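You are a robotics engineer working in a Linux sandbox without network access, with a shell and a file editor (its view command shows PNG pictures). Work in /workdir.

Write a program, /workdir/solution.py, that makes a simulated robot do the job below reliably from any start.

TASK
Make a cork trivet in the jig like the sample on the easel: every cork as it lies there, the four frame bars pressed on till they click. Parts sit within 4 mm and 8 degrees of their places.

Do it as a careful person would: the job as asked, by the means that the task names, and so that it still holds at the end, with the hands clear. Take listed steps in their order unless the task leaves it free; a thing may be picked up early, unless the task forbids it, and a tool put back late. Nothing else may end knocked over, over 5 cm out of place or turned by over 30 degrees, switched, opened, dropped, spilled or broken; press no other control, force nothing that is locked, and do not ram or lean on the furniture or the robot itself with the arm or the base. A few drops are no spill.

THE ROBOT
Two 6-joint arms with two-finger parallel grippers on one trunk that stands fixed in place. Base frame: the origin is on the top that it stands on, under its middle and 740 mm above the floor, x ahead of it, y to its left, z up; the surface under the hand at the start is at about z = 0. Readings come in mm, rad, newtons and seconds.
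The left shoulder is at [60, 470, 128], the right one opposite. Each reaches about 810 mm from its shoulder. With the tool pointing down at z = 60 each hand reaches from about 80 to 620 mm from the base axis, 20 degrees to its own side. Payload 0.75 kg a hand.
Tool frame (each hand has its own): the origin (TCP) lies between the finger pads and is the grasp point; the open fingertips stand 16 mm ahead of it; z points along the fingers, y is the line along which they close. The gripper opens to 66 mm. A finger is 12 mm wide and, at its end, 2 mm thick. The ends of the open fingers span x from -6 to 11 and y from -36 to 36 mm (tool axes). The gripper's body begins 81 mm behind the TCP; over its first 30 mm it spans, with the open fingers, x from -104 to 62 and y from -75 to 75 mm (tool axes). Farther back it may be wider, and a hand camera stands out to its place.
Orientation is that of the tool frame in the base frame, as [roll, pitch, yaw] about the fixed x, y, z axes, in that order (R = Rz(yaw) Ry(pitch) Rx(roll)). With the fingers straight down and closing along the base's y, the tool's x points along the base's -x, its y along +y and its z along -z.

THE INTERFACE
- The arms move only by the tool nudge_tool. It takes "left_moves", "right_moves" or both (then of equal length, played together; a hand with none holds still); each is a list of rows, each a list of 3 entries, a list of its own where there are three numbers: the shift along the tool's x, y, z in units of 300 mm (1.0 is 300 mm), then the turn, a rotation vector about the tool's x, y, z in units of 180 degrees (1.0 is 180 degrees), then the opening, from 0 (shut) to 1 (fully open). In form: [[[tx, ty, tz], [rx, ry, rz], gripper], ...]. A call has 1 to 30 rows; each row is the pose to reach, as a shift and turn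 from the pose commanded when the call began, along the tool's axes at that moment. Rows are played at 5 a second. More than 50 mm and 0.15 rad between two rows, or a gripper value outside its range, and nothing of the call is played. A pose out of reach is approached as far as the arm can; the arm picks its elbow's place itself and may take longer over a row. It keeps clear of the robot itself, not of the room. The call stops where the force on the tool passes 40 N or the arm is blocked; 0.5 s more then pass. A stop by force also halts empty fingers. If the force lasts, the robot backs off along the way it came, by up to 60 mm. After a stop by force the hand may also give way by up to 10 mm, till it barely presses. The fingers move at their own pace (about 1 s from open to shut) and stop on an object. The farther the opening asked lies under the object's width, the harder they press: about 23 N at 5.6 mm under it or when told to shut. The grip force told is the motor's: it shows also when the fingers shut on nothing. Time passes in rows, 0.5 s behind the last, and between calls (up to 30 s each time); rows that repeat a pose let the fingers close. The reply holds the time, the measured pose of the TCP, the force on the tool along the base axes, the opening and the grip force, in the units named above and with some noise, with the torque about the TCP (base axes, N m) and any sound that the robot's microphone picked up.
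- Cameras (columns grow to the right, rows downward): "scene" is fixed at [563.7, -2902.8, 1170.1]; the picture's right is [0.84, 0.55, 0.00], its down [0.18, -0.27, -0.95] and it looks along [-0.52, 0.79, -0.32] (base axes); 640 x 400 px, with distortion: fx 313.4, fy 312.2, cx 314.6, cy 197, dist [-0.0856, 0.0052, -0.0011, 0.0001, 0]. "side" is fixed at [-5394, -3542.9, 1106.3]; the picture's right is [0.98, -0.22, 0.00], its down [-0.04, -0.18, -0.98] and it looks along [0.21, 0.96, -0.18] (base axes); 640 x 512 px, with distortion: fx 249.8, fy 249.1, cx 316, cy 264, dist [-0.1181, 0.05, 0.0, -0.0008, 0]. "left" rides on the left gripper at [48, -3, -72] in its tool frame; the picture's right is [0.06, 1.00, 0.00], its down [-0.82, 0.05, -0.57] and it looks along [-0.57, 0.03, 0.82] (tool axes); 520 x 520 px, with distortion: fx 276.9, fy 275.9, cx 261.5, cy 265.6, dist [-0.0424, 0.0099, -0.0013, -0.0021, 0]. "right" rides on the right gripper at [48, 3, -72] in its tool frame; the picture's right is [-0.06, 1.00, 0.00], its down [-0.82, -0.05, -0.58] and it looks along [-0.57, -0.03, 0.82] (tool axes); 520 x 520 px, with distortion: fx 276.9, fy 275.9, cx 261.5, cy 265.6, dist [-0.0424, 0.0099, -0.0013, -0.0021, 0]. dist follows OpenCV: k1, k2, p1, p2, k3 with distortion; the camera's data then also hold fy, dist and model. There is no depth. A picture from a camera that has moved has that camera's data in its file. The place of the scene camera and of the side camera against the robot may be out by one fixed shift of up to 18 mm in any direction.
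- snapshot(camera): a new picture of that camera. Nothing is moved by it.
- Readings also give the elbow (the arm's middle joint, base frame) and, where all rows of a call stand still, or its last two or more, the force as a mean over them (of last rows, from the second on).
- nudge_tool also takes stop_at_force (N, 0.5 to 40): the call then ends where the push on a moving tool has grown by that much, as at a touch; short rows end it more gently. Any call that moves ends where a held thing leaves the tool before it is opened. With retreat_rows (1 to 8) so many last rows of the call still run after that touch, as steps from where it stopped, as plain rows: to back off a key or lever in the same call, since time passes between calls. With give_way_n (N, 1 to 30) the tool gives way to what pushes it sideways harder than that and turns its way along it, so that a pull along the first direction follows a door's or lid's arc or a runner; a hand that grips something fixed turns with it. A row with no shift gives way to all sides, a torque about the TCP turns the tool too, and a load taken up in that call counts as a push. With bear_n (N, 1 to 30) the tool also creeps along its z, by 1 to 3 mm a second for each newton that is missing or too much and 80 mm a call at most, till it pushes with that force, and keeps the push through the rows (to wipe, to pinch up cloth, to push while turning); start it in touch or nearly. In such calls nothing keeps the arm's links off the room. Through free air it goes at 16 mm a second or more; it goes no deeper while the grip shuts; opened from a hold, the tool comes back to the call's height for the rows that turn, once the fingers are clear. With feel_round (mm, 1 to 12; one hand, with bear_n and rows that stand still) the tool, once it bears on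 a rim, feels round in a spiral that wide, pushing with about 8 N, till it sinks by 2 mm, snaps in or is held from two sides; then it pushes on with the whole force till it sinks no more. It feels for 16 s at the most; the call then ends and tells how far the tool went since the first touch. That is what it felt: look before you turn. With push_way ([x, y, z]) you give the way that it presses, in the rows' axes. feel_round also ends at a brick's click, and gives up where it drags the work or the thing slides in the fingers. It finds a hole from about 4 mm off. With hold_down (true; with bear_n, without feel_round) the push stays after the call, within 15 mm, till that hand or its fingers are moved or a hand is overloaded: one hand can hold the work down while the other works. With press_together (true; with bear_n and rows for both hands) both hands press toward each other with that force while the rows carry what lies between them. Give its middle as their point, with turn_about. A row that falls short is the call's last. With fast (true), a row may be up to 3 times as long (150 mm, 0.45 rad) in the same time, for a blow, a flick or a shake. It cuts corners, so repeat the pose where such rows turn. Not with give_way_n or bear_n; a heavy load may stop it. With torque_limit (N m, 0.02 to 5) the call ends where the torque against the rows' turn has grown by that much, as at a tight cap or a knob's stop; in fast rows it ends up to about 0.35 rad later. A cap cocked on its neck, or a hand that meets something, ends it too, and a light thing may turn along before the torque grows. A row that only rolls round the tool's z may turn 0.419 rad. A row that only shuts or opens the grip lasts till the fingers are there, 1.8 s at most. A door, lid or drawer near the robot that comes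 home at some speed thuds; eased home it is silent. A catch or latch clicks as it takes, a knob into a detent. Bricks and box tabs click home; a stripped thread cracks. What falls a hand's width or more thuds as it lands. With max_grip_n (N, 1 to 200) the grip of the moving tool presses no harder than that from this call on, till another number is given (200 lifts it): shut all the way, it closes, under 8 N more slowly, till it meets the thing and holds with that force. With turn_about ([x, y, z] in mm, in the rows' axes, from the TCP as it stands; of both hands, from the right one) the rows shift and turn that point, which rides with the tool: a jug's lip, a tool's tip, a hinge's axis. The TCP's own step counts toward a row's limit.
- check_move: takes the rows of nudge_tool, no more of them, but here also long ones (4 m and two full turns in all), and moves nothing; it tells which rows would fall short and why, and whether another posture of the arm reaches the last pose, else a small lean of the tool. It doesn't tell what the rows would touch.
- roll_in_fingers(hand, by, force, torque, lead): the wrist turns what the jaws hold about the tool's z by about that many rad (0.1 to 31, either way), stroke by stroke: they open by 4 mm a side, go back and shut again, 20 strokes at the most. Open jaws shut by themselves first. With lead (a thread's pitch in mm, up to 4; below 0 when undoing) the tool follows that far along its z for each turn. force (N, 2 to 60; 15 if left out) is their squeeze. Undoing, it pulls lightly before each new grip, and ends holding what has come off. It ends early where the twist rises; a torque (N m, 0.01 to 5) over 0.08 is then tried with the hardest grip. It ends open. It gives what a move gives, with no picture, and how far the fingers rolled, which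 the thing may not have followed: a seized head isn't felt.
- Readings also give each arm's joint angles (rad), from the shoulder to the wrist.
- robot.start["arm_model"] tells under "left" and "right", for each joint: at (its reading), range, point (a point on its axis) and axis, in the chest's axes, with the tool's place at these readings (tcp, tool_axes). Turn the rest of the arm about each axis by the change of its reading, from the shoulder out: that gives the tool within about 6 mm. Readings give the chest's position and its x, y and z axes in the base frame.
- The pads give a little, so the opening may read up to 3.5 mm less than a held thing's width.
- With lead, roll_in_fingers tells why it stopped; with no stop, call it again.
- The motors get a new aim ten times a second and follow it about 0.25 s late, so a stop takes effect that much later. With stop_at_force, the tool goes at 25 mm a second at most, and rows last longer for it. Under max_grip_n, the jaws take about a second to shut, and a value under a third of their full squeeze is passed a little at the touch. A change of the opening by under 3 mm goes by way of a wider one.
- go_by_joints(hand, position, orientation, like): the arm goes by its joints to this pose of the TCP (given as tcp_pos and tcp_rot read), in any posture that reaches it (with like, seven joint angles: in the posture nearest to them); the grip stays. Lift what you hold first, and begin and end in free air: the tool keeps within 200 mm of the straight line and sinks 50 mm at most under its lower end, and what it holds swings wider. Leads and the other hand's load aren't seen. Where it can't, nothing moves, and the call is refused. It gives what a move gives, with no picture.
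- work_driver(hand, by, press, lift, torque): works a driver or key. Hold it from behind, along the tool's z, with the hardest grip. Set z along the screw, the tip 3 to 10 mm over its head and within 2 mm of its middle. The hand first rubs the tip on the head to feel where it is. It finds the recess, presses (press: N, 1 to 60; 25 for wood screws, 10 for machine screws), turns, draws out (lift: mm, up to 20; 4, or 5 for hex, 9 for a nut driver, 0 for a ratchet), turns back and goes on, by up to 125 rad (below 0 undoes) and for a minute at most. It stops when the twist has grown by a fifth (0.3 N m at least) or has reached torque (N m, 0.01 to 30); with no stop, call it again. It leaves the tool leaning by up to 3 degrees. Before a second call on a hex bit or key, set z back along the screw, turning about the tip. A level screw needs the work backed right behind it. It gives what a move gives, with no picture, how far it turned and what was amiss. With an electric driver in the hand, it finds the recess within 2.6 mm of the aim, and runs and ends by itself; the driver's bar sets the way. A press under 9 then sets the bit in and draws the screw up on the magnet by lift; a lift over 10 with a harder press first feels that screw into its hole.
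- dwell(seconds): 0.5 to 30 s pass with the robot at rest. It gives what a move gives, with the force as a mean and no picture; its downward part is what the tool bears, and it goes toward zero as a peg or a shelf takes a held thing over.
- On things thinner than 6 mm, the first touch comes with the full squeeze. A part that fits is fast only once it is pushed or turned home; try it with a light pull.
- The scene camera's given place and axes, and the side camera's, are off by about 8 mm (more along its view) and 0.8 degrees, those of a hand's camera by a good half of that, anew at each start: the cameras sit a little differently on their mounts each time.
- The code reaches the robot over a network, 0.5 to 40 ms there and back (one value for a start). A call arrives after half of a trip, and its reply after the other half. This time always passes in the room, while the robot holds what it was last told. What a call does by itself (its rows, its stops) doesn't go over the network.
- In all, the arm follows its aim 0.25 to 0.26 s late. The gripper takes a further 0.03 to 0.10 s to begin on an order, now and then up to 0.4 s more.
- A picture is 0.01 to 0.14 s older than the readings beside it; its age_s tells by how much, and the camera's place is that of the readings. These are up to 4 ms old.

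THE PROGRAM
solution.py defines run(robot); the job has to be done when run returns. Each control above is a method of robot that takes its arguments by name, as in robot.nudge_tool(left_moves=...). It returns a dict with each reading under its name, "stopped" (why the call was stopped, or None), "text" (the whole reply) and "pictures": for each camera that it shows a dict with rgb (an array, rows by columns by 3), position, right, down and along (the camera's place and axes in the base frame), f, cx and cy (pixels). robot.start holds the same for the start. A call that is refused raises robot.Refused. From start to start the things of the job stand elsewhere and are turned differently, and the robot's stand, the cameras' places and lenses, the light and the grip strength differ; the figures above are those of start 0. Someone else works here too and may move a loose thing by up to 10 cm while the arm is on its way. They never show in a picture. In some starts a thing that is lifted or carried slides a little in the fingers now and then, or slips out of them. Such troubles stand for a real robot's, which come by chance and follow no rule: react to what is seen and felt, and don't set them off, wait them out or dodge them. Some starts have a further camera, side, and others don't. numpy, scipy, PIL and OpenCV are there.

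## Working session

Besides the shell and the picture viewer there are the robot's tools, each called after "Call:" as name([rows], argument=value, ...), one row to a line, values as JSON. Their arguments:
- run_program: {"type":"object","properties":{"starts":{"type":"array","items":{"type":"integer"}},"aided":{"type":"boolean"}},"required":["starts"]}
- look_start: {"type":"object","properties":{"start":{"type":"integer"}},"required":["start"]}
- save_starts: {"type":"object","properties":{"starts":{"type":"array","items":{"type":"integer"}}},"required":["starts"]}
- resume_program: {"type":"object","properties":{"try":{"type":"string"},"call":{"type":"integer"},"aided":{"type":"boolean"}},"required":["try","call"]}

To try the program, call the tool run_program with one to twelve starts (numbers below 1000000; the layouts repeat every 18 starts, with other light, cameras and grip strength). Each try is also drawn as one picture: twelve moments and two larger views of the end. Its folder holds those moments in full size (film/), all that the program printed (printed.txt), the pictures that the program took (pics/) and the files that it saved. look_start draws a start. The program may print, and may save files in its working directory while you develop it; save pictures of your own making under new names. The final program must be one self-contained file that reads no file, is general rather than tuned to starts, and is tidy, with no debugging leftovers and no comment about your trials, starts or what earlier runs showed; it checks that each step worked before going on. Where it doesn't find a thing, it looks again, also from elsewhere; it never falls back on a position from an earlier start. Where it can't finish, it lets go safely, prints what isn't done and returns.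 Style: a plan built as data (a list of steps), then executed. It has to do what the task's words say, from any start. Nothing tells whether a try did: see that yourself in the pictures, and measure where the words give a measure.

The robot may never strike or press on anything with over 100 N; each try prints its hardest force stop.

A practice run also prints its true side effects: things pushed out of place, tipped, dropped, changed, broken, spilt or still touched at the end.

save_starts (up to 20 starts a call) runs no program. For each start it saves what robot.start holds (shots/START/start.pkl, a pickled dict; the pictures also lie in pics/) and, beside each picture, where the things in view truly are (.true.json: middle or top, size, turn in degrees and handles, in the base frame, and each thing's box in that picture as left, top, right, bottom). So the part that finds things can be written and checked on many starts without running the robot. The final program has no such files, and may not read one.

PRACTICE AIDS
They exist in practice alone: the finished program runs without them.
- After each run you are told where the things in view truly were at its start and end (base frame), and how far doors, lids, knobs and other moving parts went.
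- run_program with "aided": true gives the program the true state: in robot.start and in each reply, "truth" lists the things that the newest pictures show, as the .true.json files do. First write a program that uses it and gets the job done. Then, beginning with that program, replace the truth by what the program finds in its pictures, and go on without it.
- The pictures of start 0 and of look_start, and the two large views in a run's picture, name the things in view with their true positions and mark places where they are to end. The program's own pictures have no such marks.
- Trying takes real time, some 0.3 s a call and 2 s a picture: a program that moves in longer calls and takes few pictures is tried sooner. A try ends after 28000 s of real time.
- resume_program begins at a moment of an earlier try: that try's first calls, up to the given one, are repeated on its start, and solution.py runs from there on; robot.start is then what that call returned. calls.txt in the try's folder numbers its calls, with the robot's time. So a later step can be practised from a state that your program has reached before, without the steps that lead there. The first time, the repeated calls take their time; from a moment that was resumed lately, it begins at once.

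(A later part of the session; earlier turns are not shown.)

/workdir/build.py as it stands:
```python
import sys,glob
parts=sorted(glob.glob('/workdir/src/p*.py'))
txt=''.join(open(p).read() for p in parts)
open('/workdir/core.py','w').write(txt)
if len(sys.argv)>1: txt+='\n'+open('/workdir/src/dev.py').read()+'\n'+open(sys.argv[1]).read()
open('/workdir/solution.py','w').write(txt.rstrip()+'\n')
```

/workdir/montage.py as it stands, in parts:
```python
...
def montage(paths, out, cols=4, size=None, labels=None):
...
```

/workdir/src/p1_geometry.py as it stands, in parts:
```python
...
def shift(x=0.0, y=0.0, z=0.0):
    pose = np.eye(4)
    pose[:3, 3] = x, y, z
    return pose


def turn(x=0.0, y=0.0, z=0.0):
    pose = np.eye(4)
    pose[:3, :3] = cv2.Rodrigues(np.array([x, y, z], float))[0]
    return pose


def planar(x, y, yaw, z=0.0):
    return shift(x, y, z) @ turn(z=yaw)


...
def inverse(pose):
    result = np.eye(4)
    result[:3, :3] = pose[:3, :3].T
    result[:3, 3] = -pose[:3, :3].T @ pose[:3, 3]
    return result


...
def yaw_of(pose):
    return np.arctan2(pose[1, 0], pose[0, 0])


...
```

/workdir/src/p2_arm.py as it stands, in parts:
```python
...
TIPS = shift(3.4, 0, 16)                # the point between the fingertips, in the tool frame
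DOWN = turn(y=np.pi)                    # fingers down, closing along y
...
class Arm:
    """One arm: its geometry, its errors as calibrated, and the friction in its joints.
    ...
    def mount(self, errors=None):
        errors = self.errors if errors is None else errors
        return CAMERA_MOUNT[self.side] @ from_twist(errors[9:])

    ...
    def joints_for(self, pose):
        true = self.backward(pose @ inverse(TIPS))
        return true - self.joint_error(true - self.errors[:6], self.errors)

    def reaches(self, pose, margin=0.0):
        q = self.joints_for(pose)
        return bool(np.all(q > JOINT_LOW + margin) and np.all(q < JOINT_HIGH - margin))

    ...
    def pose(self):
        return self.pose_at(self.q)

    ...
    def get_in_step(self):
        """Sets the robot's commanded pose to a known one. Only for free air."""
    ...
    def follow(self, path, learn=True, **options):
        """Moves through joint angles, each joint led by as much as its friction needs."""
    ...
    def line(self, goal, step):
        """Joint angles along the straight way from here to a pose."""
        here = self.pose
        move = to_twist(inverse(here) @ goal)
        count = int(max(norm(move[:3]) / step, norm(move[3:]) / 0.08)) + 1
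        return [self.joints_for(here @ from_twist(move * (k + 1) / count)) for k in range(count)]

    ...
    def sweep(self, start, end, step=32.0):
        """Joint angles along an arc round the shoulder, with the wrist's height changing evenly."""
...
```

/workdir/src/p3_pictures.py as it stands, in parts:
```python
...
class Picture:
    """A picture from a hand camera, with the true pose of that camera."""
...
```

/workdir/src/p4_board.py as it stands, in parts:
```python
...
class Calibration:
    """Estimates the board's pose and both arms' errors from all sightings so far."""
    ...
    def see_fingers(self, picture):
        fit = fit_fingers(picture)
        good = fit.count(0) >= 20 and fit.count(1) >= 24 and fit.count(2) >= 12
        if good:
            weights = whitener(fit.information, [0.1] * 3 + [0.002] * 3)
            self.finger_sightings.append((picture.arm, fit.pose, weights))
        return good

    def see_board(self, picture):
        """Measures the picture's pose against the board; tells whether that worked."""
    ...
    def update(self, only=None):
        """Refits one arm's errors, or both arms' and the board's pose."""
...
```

```bash
cd /workdir && cat src/p1_geometry.py src/p2_arm.py
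```

```text
"""Make a cork trivet in the jig like the sample on the easel.

Each arm first calibrates itself by looking at the board and at its own fingers. The hand
cameras then find the parts and read the sample, a plan is drawn up as a list of steps, and
each step is carried out and checked by sight. Lengths are in mm and angles in rad; poses
are 4 x 4 matrices.
"""
import itertools
from dataclasses import dataclass, field

import cv2
import numpy as np
from scipy.optimize import least_squares, minimize
from scipy.spatial.transform import Rotation


class Trouble(Exception):
    """Something did not go as it should."""


# ---------------------------------------------------------------------------- geometry

def shift(x=0.0, y=0.0, z=0.0):
    pose = np.eye(4)
    pose[:3, 3] = x, y, z
    return pose


def turn(x=0.0, y=0.0, z=0.0):
    pose = np.eye(4)
    pose[:3, :3] = cv2.Rodrigues(np.array([x, y, z], float))[0]
    return pose


def planar(x, y, yaw, z=0.0):
    return shift(x, y, z) @ turn(z=yaw)


def from_twist(v):
    return shift(*v[:3]) @ turn(*v[3:])


def to_twist(pose):
    return np.r_[pose[:3, 3], Rotation.from_matrix(pose[:3, :3]).as_rotvec()]


def inverse(pose):
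    result = np.eye(4)
    result[:3, :3] = pose[:3, :3].T
    result[:3, 3] = -pose[:3, :3].T @ pose[:3, 3]
    return result


def apply(pose, points):
    return np.asarray(points, float) @ pose[:3, :3].T + pose[:3, 3]


def yaw_of(pose):
    return np.arctan2(pose[1, 0], pose[0, 0])


def wrap(angle, period=2 * np.pi):
    return (angle + period / 2) % period - period / 2


def norm(v, axis=-1):
    return np.linalg.norm(v, axis=axis)


def unit(v):
    v = np.asarray(v, float)
    return v / np.maximum(norm(v), 1e-9)[..., None]


def grid(*axes):
    return np.stack(np.meshgrid(*axes, indexing="ij"), -1).astype(float)


# ---------------------------------------------------------------------------- the arms

UPPER_ARM, ELBOW_BEND, FOREARM, HAND = 305.9, 0.1974, 300.0, 199.3
JOINT_LOW = np.array([-2.9, -1.7, 0.68, -1.4, 0.25, -2.95])   # the elbow keeps off full stretch
JOINT_HIGH = np.array([2.9, 1.17, 2.9, 1.4, 2.14, 2.95])
FULL_OPENING = 66.0
TIPS = shift(3.4, 0, 16)                # the point between the fingertips, in the tool frame
DOWN = turn(y=np.pi)                    # fingers down, closing along y
CAMERA_MOUNT = {
    "left": shift(47.5, -3, -71.5) @ turn(-0.4901, -0.4613, 1.4603),
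    "right": shift(47.5, 3, -71.7) @ turn(-0.4693, -0.4978, 1.5750),
}
# Expected size of an arm's errors: six joint zeros, the sag of three joints, the camera mount.
ERROR_SIZE = np.r_[0.04, 0.03, 0.03, 0.07, 0.05, 0.08, [0.004] * 3, [4.0] * 3, [0.008] * 3]


class Arm:
    """One arm: its geometry, its errors as calibrated, and the friction in its joints.

    Joint angles q are as the motors read them. Poses are the true ones, of the fingertips.
    """

    def __init__(self, robot, side):
        self.robot, self.side = robot, side
        self.shoulder = np.add(robot.start["chest position"],
                               robot.start["arm_model"][side]["point"][1])
        self.outward = np.sign(self.shoulder[1])
        self.errors = np.zeros(len(ERROR_SIZE))
        self.reading = robot.start
        self.grip = 1.0
        self.load = None
        # To move, a joint needs its command to lead it by band[0] +- band[1].
        self.band = np.array([[0, -20, -3, 0, -2, 0], [2.5, 18, 5, 2, 3, 3]]).T / 1000
        self.band_spread = np.einsum("j,ab->jab", np.array([2, 6, 4, 3, 3, 3]) ** 2 / 1e6, np.eye(2))
        self.command = self.forward(self.q + self.band[:, 0])
        self.in_step = False

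    def forward(self, q):
        """The tool frame at these joint angles."""
        return (shift(*self.shoulder) @ turn(z=q[0]) @ turn(y=q[1] + ELBOW_BEND)
                @ shift(z=UPPER_ARM) @ turn(y=q[2] - ELBOW_BEND) @ shift(z=FOREARM)
                @ turn(z=q[3]) @ turn(y=q[4]) @ turn(z=q[5]) @ shift(z=HAND))

    @staticmethod
    def bend(reach, height):
        """Shoulder and elbow angles that put the wrist there."""
        cosine = (reach ** 2 + height ** 2 - UPPER_ARM ** 2 - FOREARM ** 2) / (2 * UPPER_ARM * FOREARM)
        elbow = np.arccos(np.clip(cosine, -1, 1))
        inner = np.arctan2(FOREARM * np.sin(elbow), UPPER_ARM + FOREARM * np.cos(elbow))
        return np.arctan2(reach, height) - inner - ELBOW_BEND, elbow + ELBOW_BEND

    def backward(self, tool):
        """The joint angles for this tool frame."""
        wrist = tool[:3, 3] - HAND * tool[:3, 2] - self.shoulder
        waist = np.arctan2(wrist[1], wrist[0])
        shoulder, elbow = self.bend(norm(wrist[:2]), wrist[2])
        m = (turn(z=waist) @ turn(y=shoulder + elbow)).T[:3, :3] @ tool[:3, :3]
        return np.array([waist, shoulder, elbow, np.arctan2(m[1, 2], m[0, 2]),
                         np.arccos(np.clip(m[2, 2], -1, 1)), np.arctan2(m[2, 1], -m[2, 0])])

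    @staticmethod
    def joint_error(q, errors):
        upper, fore, hand = np.sin([q[1] + ELBOW_BEND, q[1] + q[2], q[1] + q[2] + q[4]])
        sag = errors[6:9] * [2 * upper + fore, fore + 0.3 * hand, hand]
        return errors[:6] + [0, sag[0], sag[1], 0, sag[2], 0]

    def mount(self, errors=None):
        errors = self.errors if errors is None else errors
        return CAMERA_MOUNT[self.side] @ from_twist(errors[9:])

    def camera_at(self, q, errors=None):
        errors = self.errors if errors is None else errors
        return self.forward(q + self.joint_error(q, errors)) @ self.mount(errors)

    def pose_at(self, q):
        return self.forward(q + self.joint_error(q, self.errors)) @ TIPS

    def joints_for(self, pose):
        true = self.backward(pose @ inverse(TIPS))
        return true - self.joint_error(true - self.errors[:6], self.errors)

    def reaches(self, pose, margin=0.0):
        q = self.joints_for(pose)
        return bool(np.all(q > JOINT_LOW + margin) and np.all(q < JOINT_HIGH - margin))

    @property
    def q(self):
        tool = shift(*self.reading[self.side + "_tcp_pos"])
        tool[:3, :3] = Rotation.from_euler("xyz", self.reading[self.side + "_tcp_rot"]).as_matrix()
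        return self.backward(tool)

    @property
    def pose(self):
        return self.pose_at(self.q)

    @property
    def opening(self):
        return self.reading[self.side + "_opening"]

    def send(self, commands, **options):
        """Plays commanded tool frames; returns why the arm stopped short, if it did."""
        rows, last = [], self.command
        for command in commands:
            step = to_twist(inverse(last) @ command)
            count = int(max(norm(step[:3]) / 48, norm(step[3:]) / 0.145)) + 1
            rows += [last @ from_twist(step * (k + 1) / count) for k in range(count)]
            last = command
        while rows:
            steps = np.array([to_twist(inverse(self.command) @ row) for row in rows[:30]])
            count = int(np.argmax(np.r_[norm(steps[:, 3:]) > 2.9, True]))
            moves = [[(s[:3] / 300).tolist(), (s[3:] / np.pi).tolist(), float(self.grip)]
                     for s in steps[:count]]
            self.reading = self.robot.nudge_tool(**{self.side + "_moves": moves}, **options)
            self.command, rows = rows[count - 1], rows[count:]
            if self.reading["stopped"]:
                self.command, self.in_step = self.forward(self.q + self.band[:, 0]), False
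                return self.reading["stopped"]
        return None

    def get_in_step(self):
        """Sets the robot's commanded pose to a known one. Only for free air."""
        if not self.in_step:
            angles = Rotation.from_matrix(self.command[:3, :3]).as_euler("xyz")
            try:
                self.reading = self.robot.go_by_joints(
                    hand=self.side, position=self.command[:3, 3].tolist(),
                    orientation=angles.tolist(), like=self.reading[self.side + "_joint angles"])
                self.in_step = not self.reading["stopped"]
            except self.robot.Refused:
                pass

    def follow(self, path, learn=True, **options):
        """Moves through joint angles, each joint led by as much as its friction needs."""
        start = self.q
        commands, behind, way = [], start, np.zeros(6)
        for q in path:
            moving = np.abs(q - behind) > 0.0008
            way, behind = np.where(moving, np.sign(q - behind), way), np.where(moving, q, behind)
            commands.append(self.forward(q + self.band[:, 0] + way * self.band[:, 1]))
        stopped = self.send(commands, **options)
        if learn and not stopped:
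            self.learn_friction(way, norm(path[-1] - start), len(path))
        return stopped

    def learn_friction(self, way, travel, rows):
        """A Kalman update of each joint's band from the lead at which it came to rest."""
        lead = self.backward(self.command) - self.q
        drift = np.array([1, 4, 2, 2, 2, 2]) ** 2 / 1e6 * (0.02 + min(4 * travel, 2.0))
        noise = np.array([1.5, 3, 4, 1.5, 2.5, 2]) ** 2 / 1e6 * (1 + (10 * travel / rows) ** 2)
        for j in range(6):
            spread = self.band_spread[j] + np.diag([drift[j], drift[j] / 8])
            if way[j]:
                h = np.array([1.0, way[j]])
                gain = spread @ h / (h @ spread @ h + noise[j])
                self.band[j] += gain * np.clip(lead[j] - h @ self.band[j], -0.015, 0.015)
                spread -= np.outer(gain, h @ spread)
            self.band_spread[j] = spread
        self.band[:, 1] = np.clip(self.band[:, 1], 0.0005, [0.006, 0.03, 0.012, 0.006, 0.008, 0.008])

    def line(self, goal, step):
        """Joint angles along the straight way from here to a pose."""
        here = self.pose
        move = to_twist(inverse(here) @ goal)
        count = int(max(norm(move[:3]) / step, norm(move[3:]) / 0.08)) + 1
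        return [self.joints_for(here @ from_twist(move * (k + 1) / count)) for k in range(count)]

    def slide(self, goal, step=8.0, **options):
        stopped = self.follow(self.line(goal, step), **options)
        if stopped:
            raise Trouble(f"the {self.side} arm was stopped: {stopped}")

    def sweep(self, start, end, step=32.0):
        """Joint angles along an arc round the shoulder, with the wrist's height changing evenly."""
        def spread(q):
            reach = UPPER_ARM * np.sin(q[1] + ELBOW_BEND) + FOREARM * np.sin(q[1] + q[2])
            height = UPPER_ARM * np.cos(q[1] + ELBOW_BEND) + FOREARM * np.cos(q[1] + q[2])
            return np.array([q[0], reach, height, q[3], q[1] + q[2] + q[4], q[5]])

        a, b = spread(start), spread(end)
        change = b - a
        far = norm(change * [max(a[1], b[1]), 1, 1, HAND, HAND, 0])
        count = int(max(far / step, (abs(change[5] - change[0]) + norm(change[3:5])) / 0.13)) + 1
        path = []
        for k in range(count):
            waist, reach, height, roll, pitch, spin = a + change * (k + 1) / count
            shoulder, elbow = self.bend(reach, height)
            path.append(np.array([waist, shoulder, elbow, roll, pitch - shoulder - elbow, spin]))
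        return path

    def set_opening(self, opening, **options):
        self.grip = float(np.clip(opening / FULL_OPENING, 0, 1))
        rows = int(abs(opening - self.opening) / 13) + 2
        self.send([self.command] * rows, **options)
```

```bash
cd /workdir && cat src/p3_pictures.py src/p4_board.py src/dev.py
```

```text
# ---------------------------------------------------------------------------- pictures

class Picture:
    """A picture from a hand camera, with the true pose of that camera."""

    def __init__(self, arm):
        data = arm.robot.snapshot(camera=arm.side)["pictures"][arm.side]
        self.arm, self.opening = arm, arm.opening
        self.rgb = cv2.GaussianBlur(data["rgb"].astype(np.float32), (0, 0), 0.5)
        self.focal = np.array([data["f"], data.get("fy", data["f"])])
        self.middle = np.array([data["cx"], data["cy"]])
        self.distortion = np.array(data.get("dist", np.zeros(5)), float)
        read = shift(*data["position"])
        axes = np.array([data["right"], data["down"], data["along"]]).T
        read[:3, :3] = Rotation.from_matrix(axes).as_matrix()
        self.q = arm.backward(read @ inverse(CAMERA_MOUNT[arm.side]))
        self.measured_pose = None

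    @property
    def pose(self):
        return self.arm.camera_at(self.q) if self.measured_pose is None else self.measured_pose

    def pixels(self, points):
        """Where points of the camera's frame show; far outside if they are not before it."""
        depth = np.maximum(points[..., 2], 1e-3)
        x, y = points[..., 0] / depth, points[..., 1] / depth
        k1, k2, p1, p2, k3 = self.distortion
        r2 = np.minimum(x * x + y * y, 3.0)
        scale = 1 + r2 * (k1 + r2 * (k2 + r2 * k3))
        bent = np.stack([x * scale + 2 * p1 * x * y + p2 * (r2 + 2 * x * x),
                         y * scale + 2 * p2 * x * y + p1 * (r2 + 2 * y * y)], -1)
        return np.where(r2[..., None] < 3.0, bent * self.focal + self.middle, -1000.0)

    def project(self, points):
        return self.pixels(apply(inverse(self.pose), points))

    def on_level(self, pixels, z):
        """The points at height z that these pixels show."""
        matrix = np.array([[self.focal[0], 0, self.middle[0]], [0, self.focal[1], self.middle[1]], [0, 0, 1]])
        flat = cv2.undistortPoints(np.reshape(pixels, (-1, 1, 2)).astype(float), matrix, self.distortion)
        pose = self.pose
        rays = np.c_[flat[:, 0], np.ones(len(flat))] @ pose[:3, :3].T
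        return pose[:3, 3] + rays * ((z - pose[2, 3]) / np.minimum(rays[:, 2], -1e-3))[:, None]


def sample(image, pixels, outside=0.0):
    """The image's values at an array of pixels of any shape."""
    flat = np.reshape(pixels, (-1, 2)).astype(np.float32)
    padded = np.resize(flat, (len(flat) // 1024 + 1, 1024, 2))
    values = cv2.remap(image, padded, None, cv2.INTER_LINEAR, borderValue=(outside,) * 4)
    return values.reshape((-1,) + image.shape[2:])[:len(flat)].reshape(pixels.shape[:-1] + image.shape[2:])


def edge(start, end, outward, kind=0, spacing=3.0):
    """Rows of point, tangent, outward direction and kind along a straight edge."""
    start, end = np.array(start, float), np.array(end, float)
    count = max(2, int(norm(end - start) / spacing))
    points = start + (np.arange(count)[:, None] + 0.5) / count * (end - start)
    return np.c_[points, np.tile(np.r_[unit(end - start), outward, kind], (count, 1))]


def moved_edges(pose, edges):
    rotation = pose[:3, :3].T
    return np.c_[apply(pose, edges[:, :3]), edges[:, 3:6] @ rotation, edges[:, 6:9] @ rotation, edges[:, 9]]


@dataclass
class Fit:
    """The pose of a thing in a camera's frame, and how well the picture bears it out."""
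    pose: np.ndarray
    information: np.ndarray
    kinds: np.ndarray
    matched: np.ndarray
    visible: np.ndarray

    def count(self, *kinds):
        return int(self.matched[np.isin(self.kinds, kinds)].sum())


def find_edges(picture, edges, judge, radius):
    """Searches across each model edge (camera frame) for the step in colour that judge likes.

    judge(inside, outside, step, kinds) gives the strength of the step and where it may count.
    """
    points = edges[:, :3]
    centre = picture.pixels(points)
    along = unit(picture.pixels(points + 0.1 * edges[:, 3:6]) - centre)
    across = np.c_[-along[:, 1], along[:, 0]]
    across *= np.sign(np.sum((picture.pixels(points + 0.1 * edges[:, 6:9]) - centre) * across, 1))[:, None]
    offsets = np.arange(-radius - 3.5, radius + 3.6, 0.5)
    profile = sample(picture.rgb, centre[:, None] + across[:, None] * offsets[:, None], np.nan)
    inside, outside = profile[:, 1:-11] + 1, profile[:, 11:-1] + 1
    strength, allowed = judge(inside, outside, profile[:, 8:-4] - profile[:, 4:-8], edges[:, 9:])
    strength = np.nan_to_num(strength)
    before, here, after = strength[:, :-2], strength[:, 1:-1], strength[:, 2:]
    offsets = offsets[7:-7]
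    score = here * allowed[:, 1:-1] * (here >= before) * (here >= after) * (1 - 0.5 * (offsets / radius) ** 2)
    best = np.arange(len(edges)), score.argmax(1)
    fraction = (before - after)[best] / np.minimum((before - 2 * here + after)[best], -1e-6)
    found = centre + across * (offsets[best[1]] + 0.25 * np.clip(fraction, -1, 1))[:, None]
    visible = np.isfinite(profile[:, len(profile[0]) // 2, 0])
    return found, across, (score[best] > 0) & visible, visible


def fit_edges(picture, guess, outline, judge, doubt, radii):
    """Moves a thing from its guessed pose (camera frame) until its outline lies on the picture's.

    outline(eye) gives the edges as seen from a point of the thing's frame; doubt is how far off
    the guess may be, along and about the thing's axes.
    """
    move = np.zeros(6)
    for radius in radii:
        pose = guess @ from_twist(move)
        edges = outline(inverse(pose)[:3, 3])
        found, across, usable, visible = find_edges(picture, moved_edges(pose, edges), judge, radius)

        def misses(v):
            shown = picture.pixels(apply(guess @ from_twist(v), edges[:, :3]))
            return np.sum((shown - found) * across, 1) * usable

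        steps = np.diag([1e-2] * 3 + [1e-4] * 3)
        slopes = np.array([(misses(move + s) - misses(move)) / s.sum() for s in steps]).T
        for scale in max(radius / 6, 0.4) * np.array([2, 1.4, 1, 1, 1]):
            miss = misses(move)
            weight = 1 / (scale ** 2 + miss ** 2) / 4
            information = slopes.T @ (slopes * weight[:, None])
            prior = 1 / np.square(doubt)
            move = move - np.linalg.solve(information + np.diag(prior), slopes.T @ (weight * miss) + prior * move)
    matched = usable & (np.abs(misses(move)) < 1.0)
    return Fit(guess @ from_twist(move), information, edges[:, 9], matched, visible)


# ---------------------------------------------------------------------------- board and fingers

BOARD_HALF, BOARD_TOP, JIG_HALF, JIG_TOP, JIG_END, PEG_TOP = 78.0, 8.0, 94.4, 6.0, 49.1, 23.0
QUARTERS = [turn(z=k * np.pi / 2) for k in range(4)]


def board_outline():
    """The board's rim (kinds 0 to 3, by side) and the rims of the jig's corners (kind 4)."""
    edges = []
    for side, quarter in enumerate(QUARTERS):
        parts = [edge((BOARD_HALF, -76, BOARD_TOP), (BOARD_HALF, 76, BOARD_TOP), (1, 0, 0), side)]
        for s in (-1, 1):
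            parts += [edge((JIG_HALF, s * 50, JIG_TOP), (JIG_HALF, s * 93.5, JIG_TOP), (1, 0, 0), 4),
                      edge((81, s * JIG_END, JIG_TOP), (93.5, s * JIG_END, JIG_TOP), (0, -s, 0), 4)]
        edges.append(moved_edges(quarter, np.vstack(parts)))
    return np.vstack(edges)


BOARD_OUTLINE = board_outline()


def judge_board(inside, outside, step, kinds):
    red, green, blue = np.moveaxis(inside, -1, 0)
    wood = (blue < 0.95 * red) & (green > 0.72 * red) & (green < 1.08 * red) & (outside[..., 2] > 0.7 * outside[..., 0])
    steel = (blue > 0.72 * red) & (green < 1.3 * red) & (outside[..., 1] / outside[..., 0] > 1.2 * green / red)
    strength = -step[..., 0] / red
    return strength, np.where(kinds < 4, wood, steel) & (outside[..., 1] > 0.25 * green) & (strength > 0.1)


def finger_outline(opening):
    """Three edges of each finger as its own camera sees them, in the tool frame."""
    edges = []
    for s in (-1, 1):
        near, far = apply(TIPS, [[5, s * (0.505 * opening + 1.9), 0], [-5, s * 0.505 * opening, 0]])
        outer, inner = np.array([0.2, s * 0.43, -1]), np.array([-0.36, s * 0.1, -1])
        edges += [edge(near + 2 * outer, near + 26 * outer, (1, 0, 0.5), 0, 1.5),
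                  edge(far + 2 * inner, far + 30 * inner, (0, -s, 0), 1, 1.5),
                  edge(far + [1, 0, 0], far + [9, 0, 0], (0, -s, 0), 2, 0.7)]
    return np.vstack(edges)


def judge_finger(inside, outside, step, kinds):
    strength = step.max(-1) / (inside.max(-1) + 15)
    return strength, (inside.max(-1) < 75) & (strength > 0.5)


def fit_fingers(picture):
    """The tool frame in the camera's frame, from the outline of the open fingers."""
    edges, mount = finger_outline(picture.opening), picture.arm.mount()
    dark = cv2.GaussianBlur((picture.rgb.max(-1) < 55).astype(np.float32), (0, 0), 1.5)
    steps = np.arange(-12, 12.1, 1.5)
    shifts = grid(steps, steps, steps).reshape(-1, 1, 3)
    contrast = 0
    for s in (-1, 1):
        points = edges[::3, :3] + s * 1.5 * unit(edges[::3, 6:9]) + shifts
        contrast = contrast - s * sample(dark, picture.pixels(apply(inverse(mount), points))).mean(1)
    guess = inverse(mount) @ shift(*shifts[contrast.argmax(), 0])
    return fit_edges(picture, guess, lambda eye: edges, judge_finger, [3] * 3 + [0.01] * 3, (5, 3, 2))


def search_board(picture, centre, reach):
    """The board's rough pose: a wooden square with the bare table all round it."""
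    red, green, blue = np.moveaxis(picture.rgb, -1, 0)
    wood = (red > blue + 15) & (green > 0.75 * red) & (green < 1.08 * red) & (green > 70)
    table = (green > 1.3 * red) & (green > 50)
    steps = np.arange(-reach - 110, reach + 110.1, 3.0)
    top_view = sample(wood.astype(np.float32) - table,
                      picture.project(grid(centre[0] + steps, centre[1] + steps, [BOARD_TOP])[:, :, 0]))
    best = -np.inf, None
    for yaw in np.radians(np.arange(-45, 45, 5)):
        local = np.abs(apply(turn(z=-yaw), grid(*[np.arange(-36, 37) * 3.0] * 2, [0])[:, :, 0])[..., :2])
        inner, rim = local.max(-1) < BOARD_HALF, (local.max(-1) < 96) & (local.min(-1) < JIG_END)
        pattern = np.where(inner, 1 / inner.sum(), -1.0 * rim / (rim & ~inner).sum()).astype(np.float32)
        score = cv2.matchTemplate(top_view, pattern, cv2.TM_CCORR)
        i, j = np.unravel_index(score.argmax(), score.shape)
        if score[i, j] > best[0]:
            best = score[i, j], planar(centre[0] + steps[i + 36], centre[1] + steps[j + 36], yaw)
    return best


def whitener(information, extra):
    """Scales a pose's miss to standard deviations, with this much doubt added to the fit's."""
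    spread = np.linalg.inv(information + np.diag([1e-4] * 3 + [1.0] * 3)) + np.diag(np.square(extra))
    return np.linalg.cholesky(np.linalg.inv(spread)).T


class Calibration:
    """Estimates the board's pose and both arms' errors from all sightings so far."""

    def __init__(self, arms):
        self.arms, self.board = arms, None
        self.board_sightings, self.finger_sightings = [], []
        self.covered_sides = set()

    def sightings_by(self, arm):
        return sum(seen[0] is arm for seen in self.board_sightings)

    def see_fingers(self, picture):
        fit = fit_fingers(picture)
        good = fit.count(0) >= 20 and fit.count(1) >= 24 and fit.count(2) >= 12
        if good:
            weights = whitener(fit.information, [0.1] * 3 + [0.002] * 3)
            self.finger_sightings.append((picture.arm, fit.pose, weights))
        return good

    def see_board(self, picture):
        """Measures the picture's pose against the board; tells whether that worked."""
        edges = BOARD_OUTLINE[~np.isin(BOARD_OUTLINE[:, 9], list(self.covered_sides))]
        known = self.sightings_by(picture.arm)
        if known >= 4:
            guess, doubt, radii, needed = self.board, [2, 2, 2, 0.01, 0.01, 0.01], (6, 3, 2), 30
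        else:
            centre, reach = ((300, 0), 250) if self.board is None else (self.board[:2, 3], 90)
            score, guess = search_board(picture, centre, reach)
            if score < 0.9:
                return False
            if self.board is not None:
                guess = guess @ turn(z=np.pi / 2 * np.round(wrap(yaw_of(self.board) - yaw_of(guess)) / (np.pi / 2)))
            doubt, radii, needed = [15, 15, 25, 0.1, 0.1, 0.1], (12, 8, 5, 3, 2), 130
        fit = fit_edges(picture, inverse(picture.pose) @ guess, lambda eye: edges, judge_board, doubt, radii)
        if fit.matched.sum() < needed:
            return False
        if self.board is None:
            self.board = guess
        weights = whitener(fit.information, [0.25] * 3 + [0.002] * 3)
        self.board_sightings.append((picture.arm, picture.q, fit.pose, weights))
        self.update(picture.arm if known >= 4 else None)
        picture.measured_pose = self.board @ inverse(fit.pose)
        return True

    def update(self, only=None):
        """Refits one arm's errors, or both arms' and the board's pose."""
        arms = [only] if only else self.arms
        size = len(ERROR_SIZE)

        def unpack(v):
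            errors = {arm: v[k * size:(k + 1) * size] * ERROR_SIZE for k, arm in enumerate(arms)}
            return errors, self.board if only else planar(v[-3] * 10, v[-2] * 10, v[-1] / 20)

        def misses(v):
            errors, board = unpack(v)
            rows = [v[:size * len(arms)]]
            for arm, q, seen, weights in self.board_sightings:
                if arm in errors:
                    rows.append(weights @ to_twist(inverse(arm.camera_at(q, errors[arm]) @ seen) @ board))
            for arm, seen, weights in self.finger_sightings:
                if arm in errors:
                    rows.append(weights @ to_twist(inverse(arm.mount(errors[arm]) @ seen)))
            return np.concatenate(rows)

        start = np.concatenate([arm.errors / ERROR_SIZE for arm in arms])
        if not only:
            start = np.r_[start, self.board[:2, 3] / 10, yaw_of(self.board) * 20]
        errors, self.board = unpack(least_squares(misses, start, loss="soft_l1", f_scale=3, max_nfev=12).x)
        for arm in arms:
            arm.errors = errors[arm]


# ---- development only
import pickle as _pickle, traceback as _tb
class Recorder:
    def __init__(s,robot): s._r=robot; s.start=robot.start; s.Refused=robot.Refused; s.calls=[]; s.notes=[]; s.truth=robot.start.get('truth')
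    def __getattr__(s,name):
        def call(**kw):
            try: r=getattr(s._r,name)(**kw)
            except s.Refused as e: s.calls.append((name,kw,('refused',str(e)))); raise
            keep={k:v for k,v in r.items() if k!='pictures'}
            keep['pictures']={c:{a:(b if a!='rgb' else cv2.imencode('.png',b)[1]) for a,b in p.items()} for c,p in r.get('pictures',{}).items()}
            s.calls.append((name,kw,keep)); s.truth=r.get('truth',s.truth); return r
        return call
    def save(s): _pickle.dump(dict(start={k:v for k,v in s.start.items() if k!='pictures'},calls=s.calls,notes=s.notes),open('rec.pkl','wb'))
def run(robot):
    global REC
    REC=Recorder(robot); np.set_printoptions(precision=2,suppress=True,linewidth=200)
    try: dev_main(REC)
    except Exception: print(_tb.format_exc()[-1500:])
    finally: REC.save()
```

```bash
cd /workdir && cat montage.py t1.py && python -c "
import json,glob
for s in range(18):
    fs=glob.glob(f'shots/{s}/pics/*.true.json')+glob.glob(f'shots/{s}/*.true.json')
    print(s,[f.split('/')[-1] for f in fs])
    break
" && python - <<'E'
import json,glob
for s in range(18):
    items={}
    for f in glob.glob(f'/workdir/shots/{s}/**/*.true.json',recursive=True):
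        d=json.load(open(f))
        if isinstance(d,dict): 
            d=d.get('things',d)
        for t in d:
            c=t.get('centre') or t.get('middle') or t.get('top')
            items[(t['name'],tuple(c))]=t
    out=[]
    for (n,c),t in sorted(items.items()):
        if 'cork' in n and 'gold' not in n and 'rest' not in n: continue
        out.append(f"{n.split()[0][:5]}{'R' if 'rest' in n else ''}({c[0]:.0f},{c[1]:.0f},{t.get('yaw',t.get('turn',0))})")
    print(s,' '.join(out))
E
```

```text
import sys, cv2, numpy as np
def montage(paths, out, cols=4, size=None, labels=None):
    ims=[cv2.imread(p) if isinstance(p,str) else p for p in paths]
    if size: ims=[cv2.resize(i,(size,int(size*i.shape[0]/i.shape[1])),interpolation=cv2.INTER_AREA if size<i.shape[1] else cv2.INTER_CUBIC) for i in ims]
    h=max(i.shape[0] for i in ims); w=max(i.shape[1] for i in ims)
    rows=(len(ims)+cols-1)//cols
    M=np.zeros((rows*h,cols*w,3),np.uint8)
    for k,i in enumerate(ims):
        i=i.copy()
        if labels: cv2.putText(i,str(labels[k]),(4,16),0,0.5,(0,255,255),1)
        M[k//cols*h:k//cols*h+i.shape[0],k%cols*w:k%cols*w+i.shape[1]]=i
    cv2.imwrite(out,M)
# offline check of calibration on the 005 logs
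from core import *
import pickle,time
np.set_printoptions(precision=2,suppress=True,linewidth=200)
class Fake:
    def snapshot(s,camera): return {'pictures':{camera:s.pic}}
for s in (8,12):
    rb=Fake(); rb.start=pickle.load(open(f'shots/{s}/start.pkl','rb')); arms={h:Arm(rb,h) for h in ('left','right')}
    cal=Calibration(list(arms.values())); L=pickle.load(open(f'runs/005_start{s}/log.pkl','rb')); pics={}
    for i,e in enumerate(L):
        rb.pic=e['pic']; arms[e['hand']].reading=e['read']; pics[i]=Picture(arms[e['hand']])
    for i in (33,71,1,39): print('fingers',cal.see_fingers(pics[i]))
    first=[2,11,20,4,40,49,58,42]; t=time.time()
    for i in first: print(cal.see_board(pics[i]),end=' ')
    print(cal.board[:2,3],yaw_of(cal.board),time.time()-t)
    for h in arms:
        E=[]
        for i,e in enumerate(L):
            if e['hand']!=h or e['tag']=='grip' or i in first: continue
            pred=pics[i].pose; ok=cal.see_board(pics[i]); tip=inverse(arms[h].mount())@TIPS
            E.append(np.r_[(pics[i].pose@tip-pred@tip)[:3,3],ok])
        E=np.array(E); print(h,'pred err rms',np.sqrt((E**2).mean(0)),'max',np.abs(E).max(0),time.time()-t)
    cal.update(); print(cal.board[:2,3],np.degrees(yaw_of(cal.board)))
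    for h in arms: print(h,arms[h].errors*np.r_[[1000]*9,[1]*3,[1000]*3]); print('   finger miss',[to_twist(inverse(a.mount()@seen))*[1,1,1,1000,1000,1000] for a,seen,w in cal.finger_sightings if a is arms[h]])
    cal.finger_sightings,keep=[],cal.finger_sightings; cal.update()
    for h in arms: print(h,'no fingers',[to_twist(inverse(a.mount()@seen))*[1,1,1,1000,1000,1000] for a,seen,w in keep if a is arms[h]][0])
0 ['000_side.true.json', '000_scene.true.json', '000_right.true.json', '000_left.true.json']
0 corkR(230,-255,-103.0) corkR(244,227,-69.0) long(483,201,137.0) long(486,343,-20.0) sampl(539,-46,-101.0) short(374,-298,-35.0) short(664,-230,-138.0) trive(320,-50,-90.0)
1 gold(222,-360,152.0) long(38,219,-69.0) long(513,277,55.0) short(424,-141,-66.0)
2 gold(155,-314,-134.0) long(430,445,-109.0) long(472,269,65.0) short(352,-150,12.0)
3 gold(112,66,77.0) long(345,438,-93.0) long(532,349,59.0) short(355,-47,-85.0)
4 gold(181,17,7.0) long(526,364,-96.0) short(528,-276,132.0) trive(320,50,-90.0)
5 long(395,338,105.0) long(557,301,-156.0) short(422,-326,1.0) short(488,-151,-128.0)
6 gold(450,-386,-95.0) long(529,404,-109.0) long(547,242,-2.0) short(362,-95,110.0)
7 gold(441,-186,-145.0) long(423,400,-112.0) long(588,373,155.0) short(515,-179,180.0)
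8 corkR(196,246,-92.0) corkR(262,-247,-80.0) long(377,302,-76.0) long(500,236,153.0) sampl(518,-108,-88.0) short(397,-306,50.0) short(517,-281,46.0) trive(270,0,-90.0)
9 corkR(242,319,-106.0) corkR(290,-178,-99.0) gold(465,-70,34.0) long(430,329,-85.0) long(569,235,168.0) sampl(520,63,-88.0) short(554,-162,90.0) trive(320,50,-90.0)
10 gold(484,-396,129.0) long(462,293,-157.0) long(578,142,-2.0) short(131,-277,-133.0)
11 corkR(222,212,-98.0) gold(612,-315,61.0) long(405,261,-103.0) long(469,278,90.0) short(403,-405,-9.0) short(541,-242,-14.0) trive(320,-50,-90.0)
12 corkR(176,-197,-112.0) corkR(205,256,-110.0) long(398,186,6.0) long(407,363,94.0) sampl(445,-7,-101.0) short(284,-359,113.0) short(358,-204,110.0) trive(220,0,-90.0)
13 gold(491,-158,60.0) long(469,230,-56.0) long(603,350,15.0) short(295,-352,-118.0)
14 corkR(226,-245,-106.0) corkR(311,245,-86.0) gold(369,-161,-42.0) long(413,225,-86.0) long(622,214,136.0) sampl(575,10,-81.0) short(399,-413,-39.0) short(554,-215,179.0) trive(320,0,-90.0)
15 gold(344,-309,-90.0) long(503,288,-56.0) long(622,223,76.0) short(229,-376,0.0)
16 long(498,373,-110.0) long(567,318,-88.0) short(498,-171,-98.0) short(578,-74,108.0)
17 gold(206,-151,44.0) long(349,326,91.0) long(547,249,93.0) short(304,-425,-92.0)
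```

View /workdir/start0/pics/000_left.png

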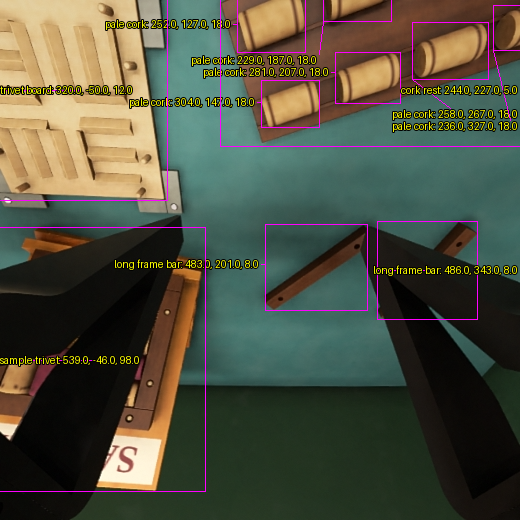

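```bash
cd /workdir && python - <<'E'
import pickle,numpy as np
np.set_printoptions(precision=2,suppress=True,linewidth=200)
for s in range(18):
    d=pickle.load(open(f'shots/{s}/start.pkl','rb'))
    print(s,np.round(d['left_tcp_pos']),np.round(d['left_tcp_rot'],2),np.round(d['right_tcp_pos']),np.round(d['right_tcp_rot'],2),d['chest position'],np.round(d['arm_model']['left']['point'][1]))
print(d.keys())
E
cat e3.py | head -50
```

```text
0 [332. 125. 209.] [ 3.13 -0.01  3.14] [ 336. -112.  209.] [-3.13 -0.01 -3.14] [-0.1, 0.0, 127.9] [ 60. 470.   0.]
1 [334. 365. 275.] [ 3.14 -0.01  3.14] [290.  -8. 208.] [-3.13 -0.01 -3.14] [-0.1, -0.2, 127.9] [ 60. 470.   0.]
2 [300. 292. 327.] [ 3.14 -0.01  3.14] [290.  -4. 208.] [-3.13 -0.01 -3.14] [0.1, -0.1, 128.0] [ 60. 470.   0.]
3 [302. 434. 270.] [ 3.14 -0.01  3.14] [ 396. -470.  205.] [-3.14 -0.01  3.14] [0.1, 0.1, 127.9] [ 60. 470.   0.]
4 [323. 315. 293.] [ 3.14 -0.    3.14] [290.  14. 194.] [-3.1  -0.02 -3.14] [-0.0, 0.1, 127.9] [ 60. 470.   0.]
5 [283. 308. 304.] [ 3.14 -0.01 -3.14] [290. -10. 229.] [-3.13 -0.01 -3.14] [-0.1, 0.0, 128.2] [ 60. 470.   0.]
6 [280. 217. 305.] [ 3.13 -0.01  3.14] [290.   2. 208.] [-3.13 -0.01 -3.14] [-0.0, -0.1, 128.2] [ 60. 470.   0.]
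7 [330. 353. 269.] [ 3.14 -0.01  3.14] [ 396. -470.  204.] [-3.14 -0.01 -3.14] [-0.1, 0.0, 128.1] [ 60. 470.   0.]
8 [359. 216. 235.] [ 3.13 -0.01  3.14] [348. -66. 208.] [-3.13 -0.01 -3.14] [-0.0, -0.0, 127.8] [ 60. 470.   0.]
9 [407. 340. 210.] [ 3.14 -0.01 -3.14] [353. -33. 208.] [-3.13 -0.    3.14] [0.1, -0.0, 128.1] [ 60. 470.   0.]
10 [382. 170. 210.] [ 3.14 -0.01  3.14] [ 326. -138.  210.] [-3.13 -0.01 -3.14] [0.1, 0.1, 127.8] [ 60. 470.   0.]
11 [327. 136. 210.] [ 3.13 -0.01  3.14] [ 272. -100.  262.] [-3.13 -0.    3.13] [-0.1, -0.0, 127.9] [ 60. 470.   0.]
12 [295. 197. 301.] [ 3.14 -0.    3.14] [344. -83. 208.] [-3.13 -0.01 -3.14] [0.1, -0.2, 128.0] [ 60. 470.   0.]
13 [349. 345. 303.] [ 3.14 -0.01  3.14] [353. -32. 208.] [-3.13 -0.   -3.14] [0.0, -0.2, 128.0] [ 60. 470.   0.]
14 [426. 280. 210.] [ 3.14 -0.01  3.14] [341. -97. 209.] [-3.13 -0.01 -3.14] [0.1, 0.1, 128.0] [ 60. 470.   0.]
15 [382. 324. 236.] [ 3.14 -0.01  3.14] [289. -26. 232.] [-3.13 -0.01 -3.14] [-0.0, 0.0, 128.0] [ 60. 470.   0.]
16 [334. 252. 268.] [ 3.14 -0.01  3.14] [353. -32. 208.] [-3.13 -0.01 -3.14] [-0.1, -0.1, 127.8] [ 60. 470.   0.]
17 [363. 304. 259.] [ 3.14 -0.01  3.14] [349. -60. 208.] [-3.13 -0.01 -3.14] [-0.0, 0.1, 127.9] [ 60. 470.   0.]
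dict_keys(['stopped', 'text', 'clock', 'left_tcp_pos', 'left_tcp_rot', 'left_ft_force', 'left_ft_torque', 'left_opening', 'left_finger_force', 'left_joint angles', 'left_elbow', 'right_tcp_pos', 'right_tcp_rot', 'right_ft_force', 'right_ft_torque', 'right_opening', 'right_finger_force', 'right_joint angles', 'right_elbow', 'chest position', 'chest axes', 'head pan, tilt', 'pictures', 'arm_model'])
def run(robot):
    d=Dev(robot); rng=np.random.default_rng(1)
    B=[t for t in robot.start['truth'] if t['name']=='trivet board'][0]['centre']; B=np.array([B[0],B[1],0.])
    print(B,[ (t['name'],t['centre']) for t in robot.start['truth'] if t['name']=='sample trivet'])
    for h in d.grip: print(h,d.q(h),robot.start[h+'_joint angles'])
    park={'left':[200,330,250],'right':[200,-330,250]}
    for h in d.grip: d.to(h,park[h],ori(0))
    for h in d.grip:
        K=d.K[h]; n=0
        for yaw in ([0,90,-90] if h=='left' else [0,-90,90]):
            for i in range(9):
                while True:
                    R=ori(yaw+rng.uniform(-15,15),rng.uniform(-10,20),rng.uniform(-10,10))
                    z=rng.uniform(70,170); look=R@[-.57,0,.82]; cam=R@[48,0,-72]
                    tgt=B+[rng.uniform(-25,25),rng.uniform(-25,25),0]
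                    look=R@[-.35,0,.93]
                    c=tgt+look*(z+cam[2])/look[2]; p=c-cam
                    q=K.ik(p,R)
                    if q[2]>0.6 and q[4]<2.1 and abs(q[5])<2.9 and p[0]<B[0]+20: break
                if i==0: d.to(h,[B[0]-60,B[1]+np.sign(K.S[1])*80,160],d.cmd[h][1]); d.to(h,d.cmd[h][0],R)
                d.to(h,p,R,hold=2); d.snap(h,'cal')
        for k in range(2):
            for ax,s in [(0,1),(0,-1),(1,1),(1,-1),(2,1),(2,-1)]:
                if k: continue
                e=np.zeros(3);e[ax]=20*s
                d.to(h,p+e,R); d.to(h,p,R,hold=2); d.snap(h,'rep')
        d.to(h,park[h],ori(0))
        for g in (1,.75,.5,.3,0):
            d.to(h,park[h],ori(0),grip=g,hold=4); d.snap(h,f'grip')
        d.to(h,park[h],ori(0),grip=1,hold=4)
    d.save()
```

```bash
cd /workdir && ls -t v | head -30; python - <<'E'
import pickle,numpy as np,cv2
from montage import montage
L=pickle.load(open('runs/006_start8/log.pkl','rb'))
for i,e in enumerate(L): print(i,e['hand'],e['tag'],np.round(e['read'][e['hand']+'_tcp_pos']),np.round(e['read'][e['hand']+'_tcp_rot'],2))
montage([e['pic']['rgb'][...,::-1].copy() for e in L],'v/m006.png',cols=5,size=330,labels=list(range(len(L))))
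E
```

```text
a.png
m2.png
m1.png
m0.png
0 left  [229. 191. 195.] [3.12 0.7  1.55]
1 left  [229. 191. 194.] [3.12 0.7  1.55]
2 left  [230.  64. 150.] [3.13 0.69 1.56]
3 left  [230.  63. 150.] [3.13 0.69 1.56]
4 left  [499. 168. 131.] [3.14 0.61 1.56]
5 left  [278. 203. 326.] [-3.14 -0.4  -3.14]
6 right  [ 275. -206.  328.] [ 3.13 -0.41 -3.14]
7 right  [ 280. -302.  323.] [3.14 0.01 3.14]
```

View /workdir/v/m006.png

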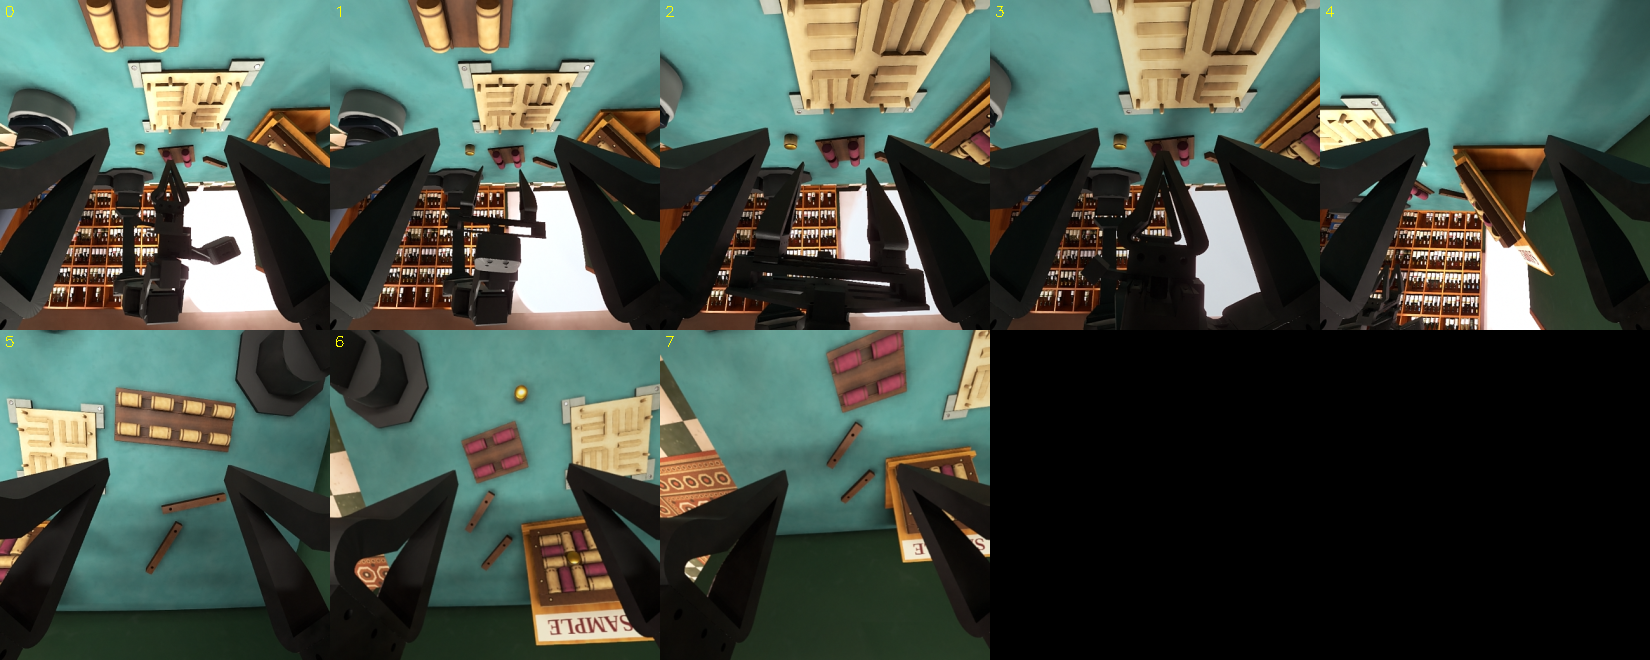

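```bash
cd /workdir && cat > d1.py <<'E'
def aim(x,y,z,yaw=0.,tilt=0.): return planar(x,y,yaw,z)@DOWN@turn(y=tilt)
def view_of(point,d,yaw,tilt=0.): return aim(*point,yaw,tilt)@shift(-(44.6-0.14*(d+88)),0,-d)
def dev_main(robot):
    arms=[Arm(robot,s) for s in ('left','right')]; cal=Calibration(arms)
    def go(a,pose,hold=1):
        path=a.sweep(a.q,a.joints_for(pose))
        if not a.reaches(pose): print('unreach',a.side,pose[:3,3],a.joints_for(pose)); return False
        st=a.follow(path+[path[-1]]*hold)
        if st: print('stopped',a.side,st); a.get_in_step()
        return True
    def snap(a,tag):
        p=Picture(a); REC.notes.append((len(REC.calls)-1,a.side,tag)); return p
    for a in arms:
        p=a.pose
        a.follow(a.line(shift(z=max(0,290-p[2,3]))@p,30)); a.get_in_step()
        go(a,aim(230,a.outward*330,300))
    for a in arms:
        s=a.outward
        for t in (0.45,0,-0.45):
            if go(a,aim(250-90*t,s*240,290,0,t)):
                p=snap(a,'survey')
                if t==0: print('fingers',cal.see_fingers(p),end=' ')
        go(a,aim(270,s*70,270)); p=snap(a,'board'); print(cal.see_board(p),cal.see_fingers(p),end=' ')
        B=np.r_[cal.board[:2,3],8]
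        for yaw,t in ((-s*1.5,-0.1),(-s*0.8,-0.35),(s*0.9,0.1)):
            if go(a,view_of(B,250,yaw,t)): print(cal.see_board(snap(a,'board')),end=' ')
        go(a,aim(230,s*330,300)); print()
    E=[t for t in REC.truth if t['name']=='sample trivet']
    E=[t for n,k,r in REC.calls if isinstance(r,dict) for t in r.get('truth',[]) if t['name']=='sample trivet'][0]['centre']
    for a in arms:
        s=a.outward
        go(a,aim(B[0]-30,B[1]+s*60,250))
        if go(a,view_of(np.array(E),190,np.arctan2(E[1]-B[1]-s*30,E[0]-B[0]),-0.7)): snap(a,'easel')
        go(a,aim(B[0]-30,B[1]+s*60,250))
        for yaw,t in ((0,0.1),(-s*1.5,0.1)):
            if go(a,view_of(B,90,yaw,t)):
                p=snap(a,'low'); pred=p.pose; ok=cal.see_board(p); tip=inverse(a.mount())@TIPS
                print(a.side,ok,(p.pose@tip-pred@tip)[:3,3],end=' ')
        go(a,aim(B[0]-30,B[1]+s*60,250)); go(a,aim(230,s*330,300)); print()
    cal.update(); print(cal.board[:2,3],np.degrees(yaw_of(cal.board)),robot.calls[-1][2]['clock'])
    REC.notes.append(('errors',[a.errors for a in arms],cal.board))
E
python build.py d1.py
```

```text
(no output)
```

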